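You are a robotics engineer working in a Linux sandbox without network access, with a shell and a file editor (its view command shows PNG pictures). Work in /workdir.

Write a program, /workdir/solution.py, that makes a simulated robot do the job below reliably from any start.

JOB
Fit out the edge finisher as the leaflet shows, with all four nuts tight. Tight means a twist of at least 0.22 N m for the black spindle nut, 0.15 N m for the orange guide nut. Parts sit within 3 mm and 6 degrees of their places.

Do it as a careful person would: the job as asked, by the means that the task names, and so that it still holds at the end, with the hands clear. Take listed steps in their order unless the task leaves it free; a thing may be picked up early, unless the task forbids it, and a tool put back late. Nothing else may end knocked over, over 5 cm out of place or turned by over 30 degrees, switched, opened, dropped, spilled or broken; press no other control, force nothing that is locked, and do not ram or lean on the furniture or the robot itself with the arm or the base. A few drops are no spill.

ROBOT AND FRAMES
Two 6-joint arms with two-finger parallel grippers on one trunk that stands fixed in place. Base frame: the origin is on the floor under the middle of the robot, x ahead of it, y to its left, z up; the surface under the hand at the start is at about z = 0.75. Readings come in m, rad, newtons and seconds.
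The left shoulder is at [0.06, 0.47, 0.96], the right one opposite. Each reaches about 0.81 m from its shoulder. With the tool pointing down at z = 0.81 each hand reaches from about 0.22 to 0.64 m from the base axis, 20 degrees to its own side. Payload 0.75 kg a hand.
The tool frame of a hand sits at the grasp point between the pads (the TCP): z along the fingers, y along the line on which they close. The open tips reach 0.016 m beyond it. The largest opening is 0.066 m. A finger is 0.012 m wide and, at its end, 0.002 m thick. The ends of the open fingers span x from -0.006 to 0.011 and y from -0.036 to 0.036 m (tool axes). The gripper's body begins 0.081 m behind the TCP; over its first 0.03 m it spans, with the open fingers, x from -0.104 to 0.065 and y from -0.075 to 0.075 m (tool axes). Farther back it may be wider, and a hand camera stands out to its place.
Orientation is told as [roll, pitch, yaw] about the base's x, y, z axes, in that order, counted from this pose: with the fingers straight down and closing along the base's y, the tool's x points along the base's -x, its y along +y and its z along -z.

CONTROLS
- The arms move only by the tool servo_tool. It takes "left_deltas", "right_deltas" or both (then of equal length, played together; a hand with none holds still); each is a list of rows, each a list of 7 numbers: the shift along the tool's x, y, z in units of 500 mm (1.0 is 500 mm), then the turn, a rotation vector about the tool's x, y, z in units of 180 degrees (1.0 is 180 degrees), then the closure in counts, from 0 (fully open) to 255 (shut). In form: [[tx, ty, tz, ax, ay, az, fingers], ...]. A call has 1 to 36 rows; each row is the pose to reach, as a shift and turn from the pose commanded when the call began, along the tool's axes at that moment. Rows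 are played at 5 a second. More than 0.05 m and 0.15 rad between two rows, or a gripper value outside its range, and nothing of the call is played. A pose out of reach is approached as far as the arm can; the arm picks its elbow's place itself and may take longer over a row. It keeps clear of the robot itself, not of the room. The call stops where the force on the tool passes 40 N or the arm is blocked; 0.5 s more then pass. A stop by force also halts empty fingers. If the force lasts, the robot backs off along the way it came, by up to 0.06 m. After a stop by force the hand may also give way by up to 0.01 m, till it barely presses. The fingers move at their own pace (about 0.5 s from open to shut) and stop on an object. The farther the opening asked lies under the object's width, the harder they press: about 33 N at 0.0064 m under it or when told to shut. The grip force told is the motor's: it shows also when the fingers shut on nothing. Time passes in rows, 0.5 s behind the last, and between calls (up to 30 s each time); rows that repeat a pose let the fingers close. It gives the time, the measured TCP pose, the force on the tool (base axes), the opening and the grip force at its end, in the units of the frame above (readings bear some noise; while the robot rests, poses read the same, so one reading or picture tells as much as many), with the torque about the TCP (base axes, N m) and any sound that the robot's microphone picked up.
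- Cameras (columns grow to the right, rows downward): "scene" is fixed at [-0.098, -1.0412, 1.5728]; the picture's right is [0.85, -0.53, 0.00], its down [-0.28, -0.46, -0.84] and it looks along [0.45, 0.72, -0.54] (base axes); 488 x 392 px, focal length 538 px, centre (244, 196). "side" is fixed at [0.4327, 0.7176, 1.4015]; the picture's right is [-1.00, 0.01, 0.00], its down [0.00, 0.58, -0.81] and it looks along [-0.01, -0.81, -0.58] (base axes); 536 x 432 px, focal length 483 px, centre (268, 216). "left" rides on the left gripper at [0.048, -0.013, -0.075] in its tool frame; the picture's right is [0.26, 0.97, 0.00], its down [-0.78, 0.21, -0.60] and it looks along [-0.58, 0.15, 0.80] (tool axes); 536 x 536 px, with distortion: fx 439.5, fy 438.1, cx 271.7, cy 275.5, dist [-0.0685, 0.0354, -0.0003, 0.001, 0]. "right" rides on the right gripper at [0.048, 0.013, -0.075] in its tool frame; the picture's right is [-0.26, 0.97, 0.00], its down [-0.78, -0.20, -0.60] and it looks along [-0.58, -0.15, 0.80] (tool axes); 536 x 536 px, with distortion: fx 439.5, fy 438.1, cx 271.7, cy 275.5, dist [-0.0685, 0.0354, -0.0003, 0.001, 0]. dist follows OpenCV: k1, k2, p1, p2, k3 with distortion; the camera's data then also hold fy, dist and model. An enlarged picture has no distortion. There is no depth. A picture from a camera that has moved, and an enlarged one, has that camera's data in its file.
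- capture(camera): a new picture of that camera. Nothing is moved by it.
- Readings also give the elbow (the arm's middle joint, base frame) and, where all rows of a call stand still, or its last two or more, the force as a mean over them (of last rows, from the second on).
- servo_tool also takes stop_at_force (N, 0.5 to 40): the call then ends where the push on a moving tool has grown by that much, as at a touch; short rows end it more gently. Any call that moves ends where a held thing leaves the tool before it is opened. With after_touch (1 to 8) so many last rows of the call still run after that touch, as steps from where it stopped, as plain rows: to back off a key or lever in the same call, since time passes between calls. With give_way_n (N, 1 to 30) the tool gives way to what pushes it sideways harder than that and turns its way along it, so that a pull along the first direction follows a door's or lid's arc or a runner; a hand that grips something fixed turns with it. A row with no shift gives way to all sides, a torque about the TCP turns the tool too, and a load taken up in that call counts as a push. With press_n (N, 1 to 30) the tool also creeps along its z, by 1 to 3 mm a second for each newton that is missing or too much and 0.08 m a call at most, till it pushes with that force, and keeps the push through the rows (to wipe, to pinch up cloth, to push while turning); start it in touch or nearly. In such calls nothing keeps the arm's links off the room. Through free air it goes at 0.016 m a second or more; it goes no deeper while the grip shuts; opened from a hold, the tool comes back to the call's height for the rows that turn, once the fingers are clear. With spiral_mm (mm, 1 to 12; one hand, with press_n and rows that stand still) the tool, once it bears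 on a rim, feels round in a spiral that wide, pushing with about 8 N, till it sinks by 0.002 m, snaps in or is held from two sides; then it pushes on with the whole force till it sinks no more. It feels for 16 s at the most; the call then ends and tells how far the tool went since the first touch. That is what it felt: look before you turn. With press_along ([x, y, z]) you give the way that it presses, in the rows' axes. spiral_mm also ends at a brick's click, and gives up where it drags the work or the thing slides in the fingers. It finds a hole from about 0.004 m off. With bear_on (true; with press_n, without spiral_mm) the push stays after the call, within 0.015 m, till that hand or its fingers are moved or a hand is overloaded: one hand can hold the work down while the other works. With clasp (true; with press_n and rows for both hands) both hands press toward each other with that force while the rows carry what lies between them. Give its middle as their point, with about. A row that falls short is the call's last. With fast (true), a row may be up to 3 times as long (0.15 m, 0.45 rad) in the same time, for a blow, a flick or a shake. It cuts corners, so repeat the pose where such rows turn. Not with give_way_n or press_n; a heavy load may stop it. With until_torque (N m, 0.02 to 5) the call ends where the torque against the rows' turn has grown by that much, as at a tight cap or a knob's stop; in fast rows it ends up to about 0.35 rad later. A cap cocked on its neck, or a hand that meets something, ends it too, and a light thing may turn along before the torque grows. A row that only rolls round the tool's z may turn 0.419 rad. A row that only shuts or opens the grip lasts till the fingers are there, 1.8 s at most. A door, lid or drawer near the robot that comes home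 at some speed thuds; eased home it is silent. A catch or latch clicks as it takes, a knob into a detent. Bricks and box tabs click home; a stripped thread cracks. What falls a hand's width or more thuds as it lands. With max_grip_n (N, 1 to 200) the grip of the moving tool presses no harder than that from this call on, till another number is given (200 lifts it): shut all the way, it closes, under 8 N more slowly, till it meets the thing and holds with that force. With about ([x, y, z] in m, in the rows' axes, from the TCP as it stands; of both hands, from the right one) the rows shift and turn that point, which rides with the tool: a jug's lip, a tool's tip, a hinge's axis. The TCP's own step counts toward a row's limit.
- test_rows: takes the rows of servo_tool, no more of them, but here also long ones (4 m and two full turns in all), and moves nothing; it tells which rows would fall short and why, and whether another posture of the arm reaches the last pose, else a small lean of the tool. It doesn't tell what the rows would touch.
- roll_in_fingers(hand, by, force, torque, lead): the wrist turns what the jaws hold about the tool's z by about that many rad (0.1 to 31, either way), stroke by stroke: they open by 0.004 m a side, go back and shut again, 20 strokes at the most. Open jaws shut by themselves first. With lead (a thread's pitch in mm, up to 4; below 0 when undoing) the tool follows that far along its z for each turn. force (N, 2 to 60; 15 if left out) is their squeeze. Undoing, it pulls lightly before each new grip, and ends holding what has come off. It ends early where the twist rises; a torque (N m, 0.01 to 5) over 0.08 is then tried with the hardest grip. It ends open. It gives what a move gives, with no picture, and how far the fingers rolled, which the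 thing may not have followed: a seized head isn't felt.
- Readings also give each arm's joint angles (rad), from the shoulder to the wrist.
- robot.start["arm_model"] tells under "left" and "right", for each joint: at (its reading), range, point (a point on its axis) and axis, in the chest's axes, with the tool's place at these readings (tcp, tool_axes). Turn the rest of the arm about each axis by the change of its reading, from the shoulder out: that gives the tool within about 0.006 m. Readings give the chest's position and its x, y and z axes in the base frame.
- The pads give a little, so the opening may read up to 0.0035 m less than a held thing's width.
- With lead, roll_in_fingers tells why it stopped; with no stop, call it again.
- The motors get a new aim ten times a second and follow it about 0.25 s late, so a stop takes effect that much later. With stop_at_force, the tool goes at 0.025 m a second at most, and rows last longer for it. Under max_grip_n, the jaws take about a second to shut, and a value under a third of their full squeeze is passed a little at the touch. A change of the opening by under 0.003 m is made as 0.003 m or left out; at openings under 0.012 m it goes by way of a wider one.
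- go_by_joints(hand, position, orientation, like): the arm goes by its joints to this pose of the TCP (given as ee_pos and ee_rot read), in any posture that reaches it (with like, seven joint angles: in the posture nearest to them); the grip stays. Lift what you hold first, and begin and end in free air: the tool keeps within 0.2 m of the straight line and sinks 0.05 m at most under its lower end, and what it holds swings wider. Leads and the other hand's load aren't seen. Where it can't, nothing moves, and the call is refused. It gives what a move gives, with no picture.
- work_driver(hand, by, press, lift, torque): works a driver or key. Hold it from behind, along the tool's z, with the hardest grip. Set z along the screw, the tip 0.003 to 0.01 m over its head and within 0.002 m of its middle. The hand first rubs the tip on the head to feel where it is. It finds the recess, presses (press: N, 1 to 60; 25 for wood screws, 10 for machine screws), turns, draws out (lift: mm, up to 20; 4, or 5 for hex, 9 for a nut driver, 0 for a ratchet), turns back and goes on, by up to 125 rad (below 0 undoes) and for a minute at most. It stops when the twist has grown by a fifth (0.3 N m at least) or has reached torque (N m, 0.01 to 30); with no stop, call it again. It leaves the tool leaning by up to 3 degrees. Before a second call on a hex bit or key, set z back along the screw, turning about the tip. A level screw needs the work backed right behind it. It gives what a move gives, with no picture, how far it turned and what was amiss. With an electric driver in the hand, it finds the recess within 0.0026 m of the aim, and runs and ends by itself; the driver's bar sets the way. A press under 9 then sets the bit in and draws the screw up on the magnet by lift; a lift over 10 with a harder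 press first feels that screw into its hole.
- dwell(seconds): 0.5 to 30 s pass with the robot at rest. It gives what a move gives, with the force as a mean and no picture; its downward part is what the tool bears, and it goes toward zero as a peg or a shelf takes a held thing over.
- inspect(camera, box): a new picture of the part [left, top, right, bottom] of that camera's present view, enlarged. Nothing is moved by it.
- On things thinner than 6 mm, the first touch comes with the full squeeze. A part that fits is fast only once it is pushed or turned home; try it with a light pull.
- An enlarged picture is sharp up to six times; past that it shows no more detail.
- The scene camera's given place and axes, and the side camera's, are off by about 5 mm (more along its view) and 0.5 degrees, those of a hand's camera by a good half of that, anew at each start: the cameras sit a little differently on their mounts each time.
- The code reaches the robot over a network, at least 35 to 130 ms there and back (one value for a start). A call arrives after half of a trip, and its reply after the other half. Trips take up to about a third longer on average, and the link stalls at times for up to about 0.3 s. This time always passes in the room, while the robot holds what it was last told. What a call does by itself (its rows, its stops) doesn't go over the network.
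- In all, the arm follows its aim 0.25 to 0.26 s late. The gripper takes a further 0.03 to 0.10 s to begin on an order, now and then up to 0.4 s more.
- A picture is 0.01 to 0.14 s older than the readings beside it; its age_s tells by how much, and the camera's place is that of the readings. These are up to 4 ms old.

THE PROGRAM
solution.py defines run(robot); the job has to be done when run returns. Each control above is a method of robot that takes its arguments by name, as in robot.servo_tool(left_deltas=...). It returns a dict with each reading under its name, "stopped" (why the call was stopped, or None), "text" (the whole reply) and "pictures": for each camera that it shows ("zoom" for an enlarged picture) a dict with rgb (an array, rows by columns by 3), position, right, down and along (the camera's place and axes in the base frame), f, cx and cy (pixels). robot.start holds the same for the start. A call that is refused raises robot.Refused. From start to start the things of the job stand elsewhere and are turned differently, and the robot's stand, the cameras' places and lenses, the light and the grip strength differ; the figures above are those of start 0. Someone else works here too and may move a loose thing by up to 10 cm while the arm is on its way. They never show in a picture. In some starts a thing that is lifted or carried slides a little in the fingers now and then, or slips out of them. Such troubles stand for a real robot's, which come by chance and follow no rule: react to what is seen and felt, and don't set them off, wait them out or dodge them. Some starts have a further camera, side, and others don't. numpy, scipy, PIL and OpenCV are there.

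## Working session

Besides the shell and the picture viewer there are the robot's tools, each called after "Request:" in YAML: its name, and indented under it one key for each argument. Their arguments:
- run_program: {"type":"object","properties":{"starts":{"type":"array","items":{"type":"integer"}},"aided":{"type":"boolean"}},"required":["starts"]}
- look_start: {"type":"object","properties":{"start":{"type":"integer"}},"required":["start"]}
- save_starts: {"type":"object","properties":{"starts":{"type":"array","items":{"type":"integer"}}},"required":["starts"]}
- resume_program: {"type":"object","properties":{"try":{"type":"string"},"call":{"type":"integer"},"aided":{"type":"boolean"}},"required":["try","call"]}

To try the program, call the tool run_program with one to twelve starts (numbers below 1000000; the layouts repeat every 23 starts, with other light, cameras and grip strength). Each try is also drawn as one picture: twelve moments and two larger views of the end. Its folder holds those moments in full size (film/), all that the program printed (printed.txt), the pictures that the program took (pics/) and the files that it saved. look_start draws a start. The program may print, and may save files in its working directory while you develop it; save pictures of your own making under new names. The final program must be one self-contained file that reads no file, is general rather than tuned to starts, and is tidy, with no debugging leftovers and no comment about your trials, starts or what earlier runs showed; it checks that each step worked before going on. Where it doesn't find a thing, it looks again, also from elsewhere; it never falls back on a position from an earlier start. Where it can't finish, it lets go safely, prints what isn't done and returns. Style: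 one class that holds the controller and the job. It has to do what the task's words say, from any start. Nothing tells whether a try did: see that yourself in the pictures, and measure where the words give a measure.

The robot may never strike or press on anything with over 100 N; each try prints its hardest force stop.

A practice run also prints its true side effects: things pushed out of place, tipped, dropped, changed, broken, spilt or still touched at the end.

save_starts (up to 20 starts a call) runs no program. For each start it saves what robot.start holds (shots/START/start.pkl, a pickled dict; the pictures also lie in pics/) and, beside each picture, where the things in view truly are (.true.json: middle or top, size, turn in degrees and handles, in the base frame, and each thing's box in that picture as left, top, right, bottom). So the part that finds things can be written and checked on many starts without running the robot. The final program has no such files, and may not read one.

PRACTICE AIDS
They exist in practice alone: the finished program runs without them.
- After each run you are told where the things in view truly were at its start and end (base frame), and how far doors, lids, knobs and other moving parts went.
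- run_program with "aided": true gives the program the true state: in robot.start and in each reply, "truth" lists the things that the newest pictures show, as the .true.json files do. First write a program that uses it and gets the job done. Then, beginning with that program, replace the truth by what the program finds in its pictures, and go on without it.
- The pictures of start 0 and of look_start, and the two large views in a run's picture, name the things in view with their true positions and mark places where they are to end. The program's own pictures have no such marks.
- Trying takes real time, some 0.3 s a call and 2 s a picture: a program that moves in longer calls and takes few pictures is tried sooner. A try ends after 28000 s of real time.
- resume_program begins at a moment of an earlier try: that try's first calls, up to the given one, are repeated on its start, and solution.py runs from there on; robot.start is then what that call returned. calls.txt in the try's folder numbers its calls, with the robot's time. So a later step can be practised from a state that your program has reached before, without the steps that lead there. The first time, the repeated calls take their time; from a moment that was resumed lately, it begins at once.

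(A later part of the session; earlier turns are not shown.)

```bash
cd /workdir && wc -l src/*.py && ls dev | head -100 && cat src/00_head.py
```

```text
  282 src/00_head.py
  245 src/10_arm.py
  348 src/20_fit.py
   48 src/30_parts.py
  155 src/35_survey.py
  129 src/40_room.py
  159 src/45_plan.py
  274 src/50_hands.py
  143 src/60_job.py
    4 src/90_run.py
 1787 total
a1.pkl
a1.py
a2.pkl
a2.py
a3.py
a4.py
a5.py
a6.py
a7.py
a8.py
base.py
chk.py
closeups.py
coarse.py
cover.py
d1.py
d2.py
d3.py
d4.py
dump.py
e1.py
e2.py
e3.py
e4.py
e5.py
e6.py
e7.py
e8.py
e_tmp.py
ed.py
g1.py
g2.py
g3.py
hook.py
lag.py
lag2.py
lag3.py
lag4.py
lag5.py
lag6.py
m1.py
m2.py
m3.py
m4.py
mk.sh
mont.py
mpose.pkl
off.py
p1.py
p2.py
p3.py
p4.py
p5.py
p6.py
p7.py
plot.py
polar.py
q1.py
r1.py
res.sh
shape.py
shape2.py
st.py
st2.py
t1.py
t2.py
t3.py
t4.py
t5.py
t6.py
t7.py
tri.py
trk.py
x1.py
x10.py
x11.py
x12.py
x13.py
x14.py
x15.py
x16.py
x17.py
x2.py
x3.py
x4.py
x5.py
x6.py
x7.py
x8.py
x9.py
xlib.py
"""Fit out the edge finisher as its leaflet shows.

Lengths are in mm, angles in rad. Poses are 4 x 4 matrices. "World" is the robot's base frame as the
hand cameras see it. A hand's pose is that of its tip frame: the tool's axes, midway between the
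ends of the fingers.
"""
from collections import namedtuple
from types import SimpleNamespace

import cv2
import numpy as np
from scipy.spatial.transform import Rotation

HANDS = ("left", "right")
JOINTS = [0, 1, 3, 4, 5, 6]            # the entries of a joint reading that move
UP = np.array([0.0, 0.0, 1.0])
TOOL_DOWN = np.diag([-1.0, 1.0, -1.0])
TABLE = 750.0
WRIST = 200.0                          # from the wrist's centre to the tool's grasp point
ARM_LENGTH = 606.0                     # from the shoulder to the wrist's centre
REACH = 600.0                          # farthest that centre is sent from the shoulder
UPPER_ARM_SLOPE = 0.19                 # the shoulder's joint lets the upper arm point no lower
WRIST_BEND = 0.33                      # a straighter wrist would whirl round at the least turn
TRUNK = 150.0                          # a hand stays ahead of this x
BLOCKED = 14.0                         # fingers that lag this far behind their aim have met something
LOOKOUT_HEIGHT = 1035.0
OPEN = 66.0
TIP = np.array([3.5, 0.0, 16.0])       # the ends of the fingers in the tool frame
FINGER_END = np.array([4.9, 2.2, 0.0]) # the half sizes of the shut fingers' end

# The machine's frame: in the middle of its top plate, x toward its back, y to the left.
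PLATE_HEIGHT = 52.0
PLATE = (81.4, 126.6)
BODY = (85.0, 130.0)
POSTS = {                              # x, y, radius, height
    "short spindle": (12.2, 50.0, 5.0, 74.0),
    "long spindle": (12.2, -50.0, 5.0, 94.0),
    "left stud": (-59.8, 95.0, 3.0, 25.6),
    "right stud": (-59.8, -95.0, 3.0, 25.6),
}
ROUND_SOCKET = (58.2, 103.0, 21.7, 13.5)
SQUARE_SOCKET = (60.1, -106.0, 14.7, 16.0)
SITES = {**POSTS, "round socket": ROUND_SOCKET, "square socket": SQUARE_SOCKET, "studs": (-59.8, 0.0, 3.0, 25.6)}
SWITCH = (-89.0, -98.0, 7.0, 17.0, -12.0)      # x, y, half sizes and top of the room that the fingers leave it
PITCH = {"black nut": 1.5, "orange nut": 1.0}
TIGHT = {"black nut": 0.22, "orange nut": 0.15}    # N m
WRIST_FRICTION = 0.06                  # N m; it shows in the readings of the twist

# A part's frame lies in the middle of its underside. Its radius is half its width if it is not round.
# The face of its top ends in a bevel that drops to the rim; the mouth is the radius of its hole at the top.
Shape = namedtuple("Shape", "radius height face rim drop mouth")
PARTS = {
    "collar": Shape(16.0, 9.0, 15.2, 16.0, 0.85, 6.25),
    "drum": Shape(21.4, 42.0, 20.45, 21.38, 1.05, 6.25),
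    "burnisher": Shape(23.8, 32.0, 23.0, 24.0, 1.2, 6.25),
    "spacer": Shape(11.0, 12.0, 10.2, 11.0, 0.85, 6.25),
    "felt": Shape(27.0, 18.0, 25.0, 27.0, 2.0, 6.25),
    "black nut": Shape(17.0, 16.0, 16.05, 0.0, 0.0, 5.95),
    "orange nut": Shape(12.5, 16.0, 11.5, 0.0, 0.0, 3.95),
    "jar": Shape(16.5, 40.0, 16.0, 17.0, 1.15, 0.0),
    "wax": Shape(10.0, 55.0, 9.65, 0.0, 0.5, 0.0),
    "guide": Shape(12.0, 12.0, 11.9, 0.0, 0.1, 4.0),
}
GUIDE_HALF_LENGTH = 110.0
GUIDE_HOLE = 95.0
GRIPS = {                              # how far above a part's underside the fingers may end, the best first
    "collar": (2.5,), "drum": (17.0, 26.0, 34.0), "burnisher": (13.0, 24.0), "spacer": (3.5,), "felt": (6.0, 10.0),
    "black nut": (5.0, 9.0), "orange nut": (5.0, 9.0), "jar": (21.0, 34.0), "wax": (29.0, 43.0), "guide": (3.5,),
}
FULL_GRIP = 200.0                      # N, as a limit on the squeeze
SQUEEZE = {"felt": 7.0}                # the limit for what is soft
LEANS = (0.0, 0.1, 0.2, 0.3, 0.4, 0.5, 0.6, -0.15, -0.3)
SLACK = 4.0                            # the least gap between an open finger and a part
EASY = 5.0                             # a grasp that costs more is worth moving the part beforehand

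# Colours, counted from that of the table's wood: ranges of log brightness, log red / green, log green / blue.
WOOD = ((-0.9, 0.35), (-0.05, 0.05), (-0.09, 0.09))
BENCH = ((-0.5, 0.15), (-0.24, -0.19), (-0.36, -0.3))
DARK = ((-1.3, -0.4), (-0.22, -0.13), (-0.35, -0.24))
CREAM = ((0.15, 0.7), (-0.2, -0.11), (-0.28, -0.17))
YELLOW = ((-0.7, 0.6), (-0.1, 0.1), (0.2, 0.6))
TINTS = {
    "collar": ((-0.3, 1.0), (-0.24, -0.13), (-0.37, -0.24)),
    "drum": DARK,
    "burnisher": ((-1.1, -0.1), (-0.08, 0.35), (-0.3, -0.09)),
    "spacer": YELLOW,
    "felt": CREAM,
    "black nut": DARK,
    "orange nut": ((-0.6, 0.2), (0.2, 0.5), (0.1, 0.9)),
    "jar": ((-0.7, 0.2), (-0.8, -0.33), (-1.0, -0.52)),
    "wax": YELLOW,
    "guide": CREAM,
}

# The job: each part with its place in the machine's frame, in the leaflet's order.
Step = namedtuple("Step", "kind site seat")
STEPS = [
    Step("jar", "round socket", 0.0), Step("wax", "square socket", 0.0),
    Step("collar", "short spindle", 0.0), Step("collar", "long spindle", 0.0),
    Step("drum", "short spindle", 9.0), Step("burnisher", "long spindle", 9.0),
    Step("spacer", "long spindle", 41.0),
    Step("felt", "long spindle", 53.0),
    Step("collar", "short spindle", 51.0), Step("collar", "long spindle", 71.0),
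    Step("black nut", "short spindle", 60.0), Step("black nut", "long spindle", 80.0),
    Step("guide", "studs", 0.0),
    Step("orange nut", "left stud", 12.0), Step("orange nut", "right stud", 12.0),
]

ATTEMPTS = 6                           # at each step
RESCUES = 16                           # how often parts may be moved to handier places
MAP = (380, 480)                       # half the size of the maps of the table, which lie in the machine's frame


class Setback(Exception):
    """A step did not work out."""


# ---------------------------------------------------------------------------------------- geometry

def turn(vector):
    return cv2.Rodrigues(np.asarray(vector, float).reshape(3))[0]


def turn_vector(rotation):
    return Rotation.from_matrix(rotation).as_rotvec()


def pose(rotation=None, position=(0, 0, 0)):
    result = np.eye(4)
    result[:3, 3] = position
    if rotation is not None:
        result[:3, :3] = rotation
    return result


def inverse(p):
    return pose(p[:3, :3].T, -p[:3, :3].T @ p[:3, 3])


def apply(p, points):
    return np.asarray(points, float) @ p[:3, :3].T + p[:3, 3]


def shifted(p, shift):
    return pose(p[:3, :3], p[:3, 3] + shift)


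def nudge(step):
    """The pose of a small shift and turn, given as six numbers."""
    return pose(turn(step[3:]), step[:3])


def difference(a, b):
    """The shift and turn from a to b, in a's axes."""
    relative = inverse(a) @ b
    return np.r_[relative[:3, 3], turn_vector(relative[:3, :3])]


def between(a, b, share):
    return a @ nudge(difference(a, b) * share)


def steps_between(a, b, shift, angle):
    """How many steps of this size at most lead from one pose to another."""
    step = difference(a, b)
    return int(max(np.linalg.norm(step[:3]) / shift, np.linalg.norm(step[3:]) / angle)) + 1


def attitude(yaw, lean):
    """Fingers closing level, leaning from straight down toward the direction yaw."""
    return turn(UP * yaw) @ turn([0, -lean, 0]) @ TOOL_DOWN


def wrap(angle, period=2 * np.pi):
    return (angle + period / 2) % period - period / 2


def levelled(p, z):
    """The same place and heading, upright and at this height."""
    return pose(turn(UP * heading(p[:, 0])), (p[0, 3], p[1, 3], z))


def heading(vector):
    return float(np.arctan2(vector[1], vector[0]))


def along(angle):
    return np.array([np.cos(angle), np.sin(angle), 0.0])


def lattice(extent, step):
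    """Points that fill a box of these half sizes round the origin."""
    axes = [np.arange(-round(half / step), round(half / step) + 1) * step for half in extent]
    return np.stack(np.meshgrid(*axes, indexing="ij"), -1).reshape(-1, len(axes))


def segment(a, b, count):
    """Points on a straight edge, with its direction."""
    a, b = np.asarray(a, float), np.asarray(b, float)
    share = (np.arange(count) + 0.5) / count
    return a + share[:, None] * (b - a), np.tile((b - a) / np.linalg.norm(b - a), (count, 1))


def arc(centre, radius, z, start, end, count):
    """Points on a level arc, with its direction."""
    angle = start + (np.arange(count) + 0.5) / count * (end - start)
    cos, sin = np.cos(angle), np.sin(angle)
    points = np.stack([centre[0] + radius * cos, centre[1] + radius * sin, np.full(count, z)], 1)
    return points, np.stack([-sin, cos, np.zeros(count)], 1)


def cylinder_outline(eye, centre, radius, low, high, count):
    """The near foot, a side, the far rim and the other side of an upright cylinder."""
    offset = eye[:2] - centre[:2]
    middle = heading(offset)
    half = np.arccos(min(radius / max(np.linalg.norm(offset), 1e-6), 0.999))
    first, second = (np.asarray(centre[:2]) + radius * along(middle + s * half)[:2] for s in (1, -1))
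    side = max(2, int((high - low) / 4))
    return [arc(centre, radius, low, middle - half, middle + half, count),
            segment([*first, low], [*first, high], side),
            arc(centre, radius, high, middle + half, middle - half + 2 * np.pi, count),
            segment([*second, high], [*second, low], side)]


def box_outline(eye, centre, half, low, high, spacing):
    """The outline of an upright box, and the near edges of its top."""
    corners = [np.asarray(centre[:2]) + np.multiply(half, s) for s in ((1, -1), (1, 1), (-1, 1), (-1, -1))]
    facing = [(eye[:2] - c) @ along(i * np.pi / 2)[:2] > 0 for i, c in enumerate(corners)]
    outline, creases = [], []
    for i, a in enumerate(corners):
        b = corners[(i + 1) % 4]
        count = max(2, int(np.linalg.norm(b - a) / spacing))
        z, following = (low if facing[k % 4] else high for k in (i, i + 1))
        outline.append(segment([*a, z], [*b, z], count))
        if facing[i]:
            creases.append(segment([*a, high], [*b, high], count))
        if following != z:
            outline.append(segment([*b, z], [*b, following], max(2, int((high - low) / spacing))))
    return outline, creases


def gather(edges):
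    """Join (edge, polarity) pairs. Polarity: 1 lighter inside, -1 darker inside, 0 any contrast."""
    return (np.vstack([e[0] for e, _ in edges]), np.vstack([e[1] for e, _ in edges]),
            np.concatenate([np.full(len(e[0]), p) for e, p in edges]))


def hidden(points, eye, centre, radius, low, high):
    """Which points an upright cylinder hides from the eye."""
    rays = eye - points
    rise = np.where(np.abs(rays[:, 2]) < 1e-6, 1e-6, rays[:, 2])
    first, last = (np.clip((z - points[:, 2]) / rise, 0, 1) for z in (low, high))
    nearest = ((np.asarray(centre[:2]) - points[:, :2]) * rays[:, :2]).sum(1) / ((rays[:, :2] ** 2).sum(1) + 1e-9)
    nearest = np.clip(nearest, first, last)
    gap = np.linalg.norm(points[:, :2] + nearest[:, None] * rays[:, :2] - centre[:2], axis=1)
    return (gap < radius) & (last > first)


def behind_machine(points, eye):
    """Which points the machine's body hides from the eye."""
    rays = eye - points
    rays[np.abs(rays) < 1e-6] = 1e-6
    low, high = ((corner - points) / rays for corner in ((-BODY[0], -BODY[1], -PLATE_HEIGHT), (*BODY, 0)))
    return np.maximum(np.minimum(low, high).max(-1), 0) < np.maximum(low, high).min(-1)


def disc(radius):
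    return cv2.getStructuringElement(cv2.MORPH_ELLIPSE, (2 * radius + 1, 2 * radius + 1))


def agreement(tints, ranges):
    """How well colours lie within these ranges, from 0 to 1."""
    low, high = np.transpose(ranges).astype("f4")
    excess = np.maximum(low - tints, tints - high) / np.float32([0.15, 0.04, 0.05])
    return np.clip(1 - excess.max(-1), 0, 1)


def sample(image, pixels):
    return cv2.remap(image, pixels[..., 0].astype("f4"), pixels[..., 1].astype("f4"), cv2.INTER_LINEAR,
                     borderMode=cv2.BORDER_REPLICATE)
```

```bash
cd /workdir && cat src/10_arm.py
```

```text
class EdgeFinisherJob:
    """The controller of both arms and the job that they do."""

    def __init__(self, robot):
        self.robot = robot
        self.reading = robot.start
        self.arm = {hand: self.describe_arm(hand) for hand in HANDS}
        self.machine = None
        self.sightings = []            # pictures of the machine, for the calibration
        self.fitted = []               # the parts that are on the machine
        self.loose = []                # the parts that lie about
        self.rescues = 0
        self.clutter = np.full(np.multiply(MAP, 2) + 1, -PLATE_HEIGHT, "f4")     # the height of other things

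    # ------------------------------------------------------------------------------------ kinematics

    def describe_arm(self, hand):
        model = self.robot.start["arm_model"][hand]
        chest = 1000 * np.array(self.robot.start["chest position"])
        axes = np.array(model["axis"])[JOINTS]
        points = 1000 * np.array(model["point"])[JOINTS] + chest
        tool = pose(Rotation.from_matrix(np.array(model["tool_axes"]).T).as_matrix(),
                    1000 * np.array(model["tcp"]) + chest)
        mount = inverse(self.read_tool(hand)) @ self.given_pose(self.robot.start["pictures"][hand])
        arm = SimpleNamespace(
            axes=axes / np.linalg.norm(axes, axis=1)[:, None], points=points, tool=tool,
            at=np.array(model["at"])[JOINTS], limits=np.array(model["range"])[JOINTS], shoulder=points[1],
            side=1 if hand == "left" else -1, mount=mount, tip=inverse(mount) @ pose(None, TIP),
            errors=np.zeros(17), lead=np.zeros(6), reviews=0, closure=0, held=None, parked=False, troubles=[])
        arm.aim = self.aim_for(arm, arm.at, arm.lead)
        return arm

    @staticmethod
    def forward(arm, angles):
        """The tool's pose as the motors tell it, and the joints' axes and points on them."""
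        moved, axes, points = np.eye(4), np.empty((6, 3)), np.empty((6, 3))
        for i in range(6):
            axes[i], points[i] = moved[:3, :3] @ arm.axes[i], apply(moved, arm.points[i])
            rotation = turn(arm.axes[i] * (angles[i] - arm.at[i]))
            moved = moved @ pose(rotation, arm.points[i] - rotation @ arm.points[i])
        return moved @ arm.tool, axes, points

    def jacobian(self, arm, angles):
        tool, axes, points = self.forward(arm, angles)
        return tool, np.vstack([np.cross(axes, tool[:3, 3] - points).T, axes.T])

    def solve(self, arm, target, angles):
        """The joint angles for a tool pose, nearest to the given ones."""
        scale = np.array([1, 1, 1, WRIST, WRIST, WRIST])
        for _ in range(40):
            tool, jacobian = self.jacobian(arm, angles)
            error = scale * np.r_[target[:3, 3] - tool[:3, 3], turn_vector(target[:3, :3] @ tool[:3, :3].T)]
            if np.abs(error).max() < 0.01:
                break
            jacobian = jacobian * scale[:, None]
            step = np.linalg.solve(jacobian.T @ jacobian + np.eye(6), jacobian.T @ error)
            angles = angles + step * min(1.0, 0.3 / np.abs(step).max())
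            angles[2] = max(angles[2], 0.25)
        return angles

    def read_tool(self, hand):
        rotation = Rotation.from_euler("xyz", self.reading[hand + "_ee_rot"]).as_matrix() @ TOOL_DOWN
        return pose(rotation, 1000 * np.array(self.reading[hand + "_ee_pos"]))

    def read_angles(self, hand):
        return self.solve(self.arm[hand], self.read_tool(hand), np.array(self.reading[hand + "_joint angles"])[JOINTS])

    def opening(self, hand):
        return 1000 * self.reading[hand + "_grip_width"]

    def deviation(self, arm, angles):
        """What turns a pose told by the motors into the true one: the base's shift and tilt, the joints' offsets."""
        _, axes, points = self.forward(arm, angles)
        result = pose(None, arm.errors[:3])
        for axis, point, error in zip([(1, 0, 0), (0, 1, 0), *axes], [points[0], points[0], *points], arm.errors[3:11]):
            rotation = turn(np.multiply(axis, error))
            result = result @ pose(rotation, point - rotation @ point)
        return result

    def camera_pose(self, arm, tool, angles):
        return self.deviation(arm, angles) @ tool @ arm.mount @ nudge(arm.errors[11:])

    def tip_pose(self, hand):
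        arm = self.arm[hand]
        return self.camera_pose(arm, self.read_tool(hand), self.read_angles(hand)) @ arm.tip

    def angles_for(self, arm, tip, angles):
        """The joint readings at which the fingers truly have this pose, or the nearest within reach."""
        tool = self.within_reach(arm, tip) @ self.tool_in_tip(arm)
        for _ in range(2):
            angles = self.solve(arm, inverse(self.deviation(arm, angles)) @ tool, angles)
        return angles

    @staticmethod
    def tool_in_tip(arm):
        return inverse(arm.mount @ nudge(arm.errors[11:]) @ arm.tip)

    def stretch(self, arm, tips):
        """From the shoulder to the wrist's centre, for one or many poses of the fingers."""
        wrist = self.tool_in_tip(arm) @ (0, 0, -WRIST, 1)
        return (tips @ wrist)[..., :3] - arm.shoulder - arm.errors[:3]

    @staticmethod
    def room_to_trunk(tips):
        hull = np.array([(x, y, z, 1) for x in (-108, 62) for y in (-75, 75) for z in (-97, -235)])
        return (tips[..., 0, :] @ hull.T).min(-1) - TRUNK

    def within_reach(self, arm, tip, margin=0.0):
        """The nearest pose of the fingers at this height that the arm can take."""
        wrist = self.stretch(arm, tip)
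        room = np.sqrt(max((REACH - margin) ** 2 - wrist[2] ** 2, 1.0)) / np.linalg.norm(wrist[:2])
        tip = shifted(tip, np.r_[wrist[:2] * min(room - 1, 0), 0])
        return shifted(tip, (max(margin - self.room_to_trunk(tip), 0), 0, 0))

    # ---------------------------------------------------------------------------------------- motion

    def friction(self, arm, angles):
        """How far each joint's aim lies from it at rest, and the half width of its dead band."""
        stretch = np.linalg.norm((self.forward(arm, angles)[2][4] - arm.shoulder)[:2]) / 1000
        return (np.array([0, -0.058 * stretch, -0.006, 0, 0, 0]),
                np.array([0.0026, 0.006 + 0.029 * stretch, 0.0075, 0.002, 0.004, 0.003]))

    def aim_for(self, arm, angles, lead):
        """The aim at which the joints rest at these angles; lead tells where each is in its dead band, from -1 to 1."""
        sag, band = self.friction(arm, angles)
        return self.forward(arm, np.clip(angles + sag + band * lead, arm.limits[:, 0] + 0.05, arm.limits[:, 1] - 0.05))[0]

    def call(self, name, **arguments):
        reply = getattr(self.robot, name)(**arguments)
        if "left_ee_pos" in reply:
            self.reading = reply
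        return reply

    def play(self, hand, aims, **options):
        """Send a hand's aim through these poses and keep track of it. Tells why it was stopped, if it was."""
        arm = self.arm[hand]
        for first in range(0, len(aims), 36):
            steps = [difference(arm.aim, aim) for aim in aims[first:first + 36]]
            rows = [[*(step[:3] / 500).tolist(), *(step[3:] / np.pi).tolist(), arm.closure] for step in steps]
            reply = self.call("servo_tool", **{hand + "_deltas": rows}, **options)
            stopped = reply["stopped"] or next((name for name in reply if "out of reach" in name), None)
            if stopped:
                arm.lead, arm.reviews = np.zeros(6), 0
                arm.aim = self.aim_for(arm, self.read_angles(hand), arm.lead)
                return stopped
            arm.aim = arm.aim @ nudge(steps[-1])
        return None

    def follow(self, hand, tips, pace=40.0, free=True, **options):
        """Move the fingers through these poses, by pace per row, with the joints' friction allowed for."""
        arm = self.arm[hand]
        arm.parked = False
        angles, last, aims = self.read_angles(hand), self.tip_pose(hand), [arm.aim]
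        for tip in tips:
            count = steps_between(last, tip, pace, pace / 330)
            for k in range(count):
                following = self.angles_for(arm, between(last, tip, (k + 1) / count), angles)
                arm.lead, angles = np.clip(arm.lead + (following - angles) / 0.0015, -1, 1), following
                start, end = aims[-1], self.aim_for(arm, angles, arm.lead)
                rows = steps_between(start, end, 45, 0.135)
                aims += [between(start, end, (row + 1) / rows) for row in range(rows)]
            last = tip
        stopped = self.play(hand, aims[1:] + aims[-1:], **options)
        if free and not stopped:
            arm.reviews = min(arm.reviews + 1, 7)
            arm.aim = between(arm.aim, self.aim_for(arm, self.read_angles(hand), arm.lead), 1 / arm.reviews)
        return stopped

    def trim(self, hand, shift):
        """A small shift of the fingers, by the shift of the aim that comes nearest to it through the dead bands."""
        arm = self.arm[hand]
        angles = self.read_angles(hand)
        sag, band = self.friction(arm, angles)
        tool, jacobian = self.jacobian(arm, angles)
        motion = jacobian[:3] + np.cross(jacobian[3:].T, tool[:3, :3] @ TIP).T
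        response = np.linalg.inv(self.jacobian(arm, angles + sag + band * arm.lead)[1])[:, :3]
        best = np.asarray(shift, float)
        for size in ((6, 6, 14), (1.5, 1.5, 4), (0.3, 0.3, 1)):
            tries = best + lattice((1, 1, 1), 1 / 6) * size
            lead = band * arm.lead + tries @ response.T
            moved = (lead - np.clip(lead, -band, band)) @ motion.T
            best = tries[((((moved - shift) * (1, 1, 0.4)) ** 2).sum(1) + 0.002 * (tries ** 2).sum(1)).argmin()]
        stopped = self.play(hand, [shifted(arm.aim, best)] * 2)
        if not stopped:
            moved = (self.read_angles(hand) - angles) / band
            arm.lead = np.clip(arm.lead + response @ best / band - moved, -1, 1)
            arm.lead += (np.sign(moved) - arm.lead) * np.minimum(np.abs(moved), 1)
        return stopped

    def overtravel(self, hand):
        """How far the aim lies off the fingers beyond what sag and friction account for."""
        arm = self.arm[hand]
        angles = self.read_angles(hand)
        sag, band = self.friction(arm, angles)
        lag = self.solve(arm, arm.aim, angles) - angles - sag
        return self.jacobian(arm, angles)[1][:3] @ (lag - np.clip(lag, -band, band))

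    def settle(self, hand, tip, point=(0, 0, 0), level=0.5, height=1.5, angle=0.02):
        """Bring a point that rides with the fingers to where it is in the pose tip. Tells what is missing.

        Each move scatters by about a millimetre, so the limits widen as the attempts go on.
        """
        first = self.overtravel(hand)
        for attempt in range(24):
            now = self.tip_pose(hand)
            error, slack = apply(tip, point) - apply(now, point), 1 + (attempt / 9) ** 2
            askew = np.linalg.norm(difference(now, tip)[3:])
            if attempt < 3 and (askew > angle or np.linalg.norm(error[:2]) > 4 or abs(error[2]) > 5 + height):
                stopped = self.follow(hand, [tip], pace=10)
            elif np.linalg.norm(error[:2]) > level * slack or abs(error[2]) > height * slack ** 0.5:
                stopped = self.trim(hand, np.clip(0.85 * error, -4, 4))
            else:
                break
            if stopped or np.linalg.norm(self.overtravel(hand) - first) > BLOCKED:
                break
        return apply(tip, point) - apply(self.tip_pose(hand), point)

    def sink(self, hand, goal, point, push=7.0, guided=np.inf):
        """Lower a point that rides with the fingers to the goal, and tell how far above it stays.

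        It is not steered on the last, guided part of its way.
        """
        limit, sidesteps, left = np.clip(self.overtravel(hand)[2], -BLOCKED / 2, 0) - push, 4, []
        for _ in range(30):
            error = goal - apply(self.tip_pose(hand), point)
            if error[2] > -0.8 or self.overtravel(hand)[2] < limit or (len(left) > 4 and left[-5] + error[2] < 0.6):
                break
            shift = np.r_[np.clip(0.85 * error[:2], -2, 2) * (-error[2] > guided), 0]
            if sidesteps and np.linalg.norm(shift) > 0.8:
                sidesteps -= 1
            else:
                left.append(-error[2])
                shift[2] = max(error[2], -2.5)
            if self.trim(hand, shift):
                break
        return apply(self.tip_pose(hand), point)[2] - goal[2]

    def ask_opening(self, hand, width):
        """The fingers go to this opening during the next move."""
        self.arm[hand].closure = int(np.clip(round(255 * (1 - width / OPEN)), 0, 255))

    def set_opening(self, hand, width, **options):
        self.ask_opening(hand, width)
        self.play(hand, [self.arm[hand].aim] * 2, **options)
```

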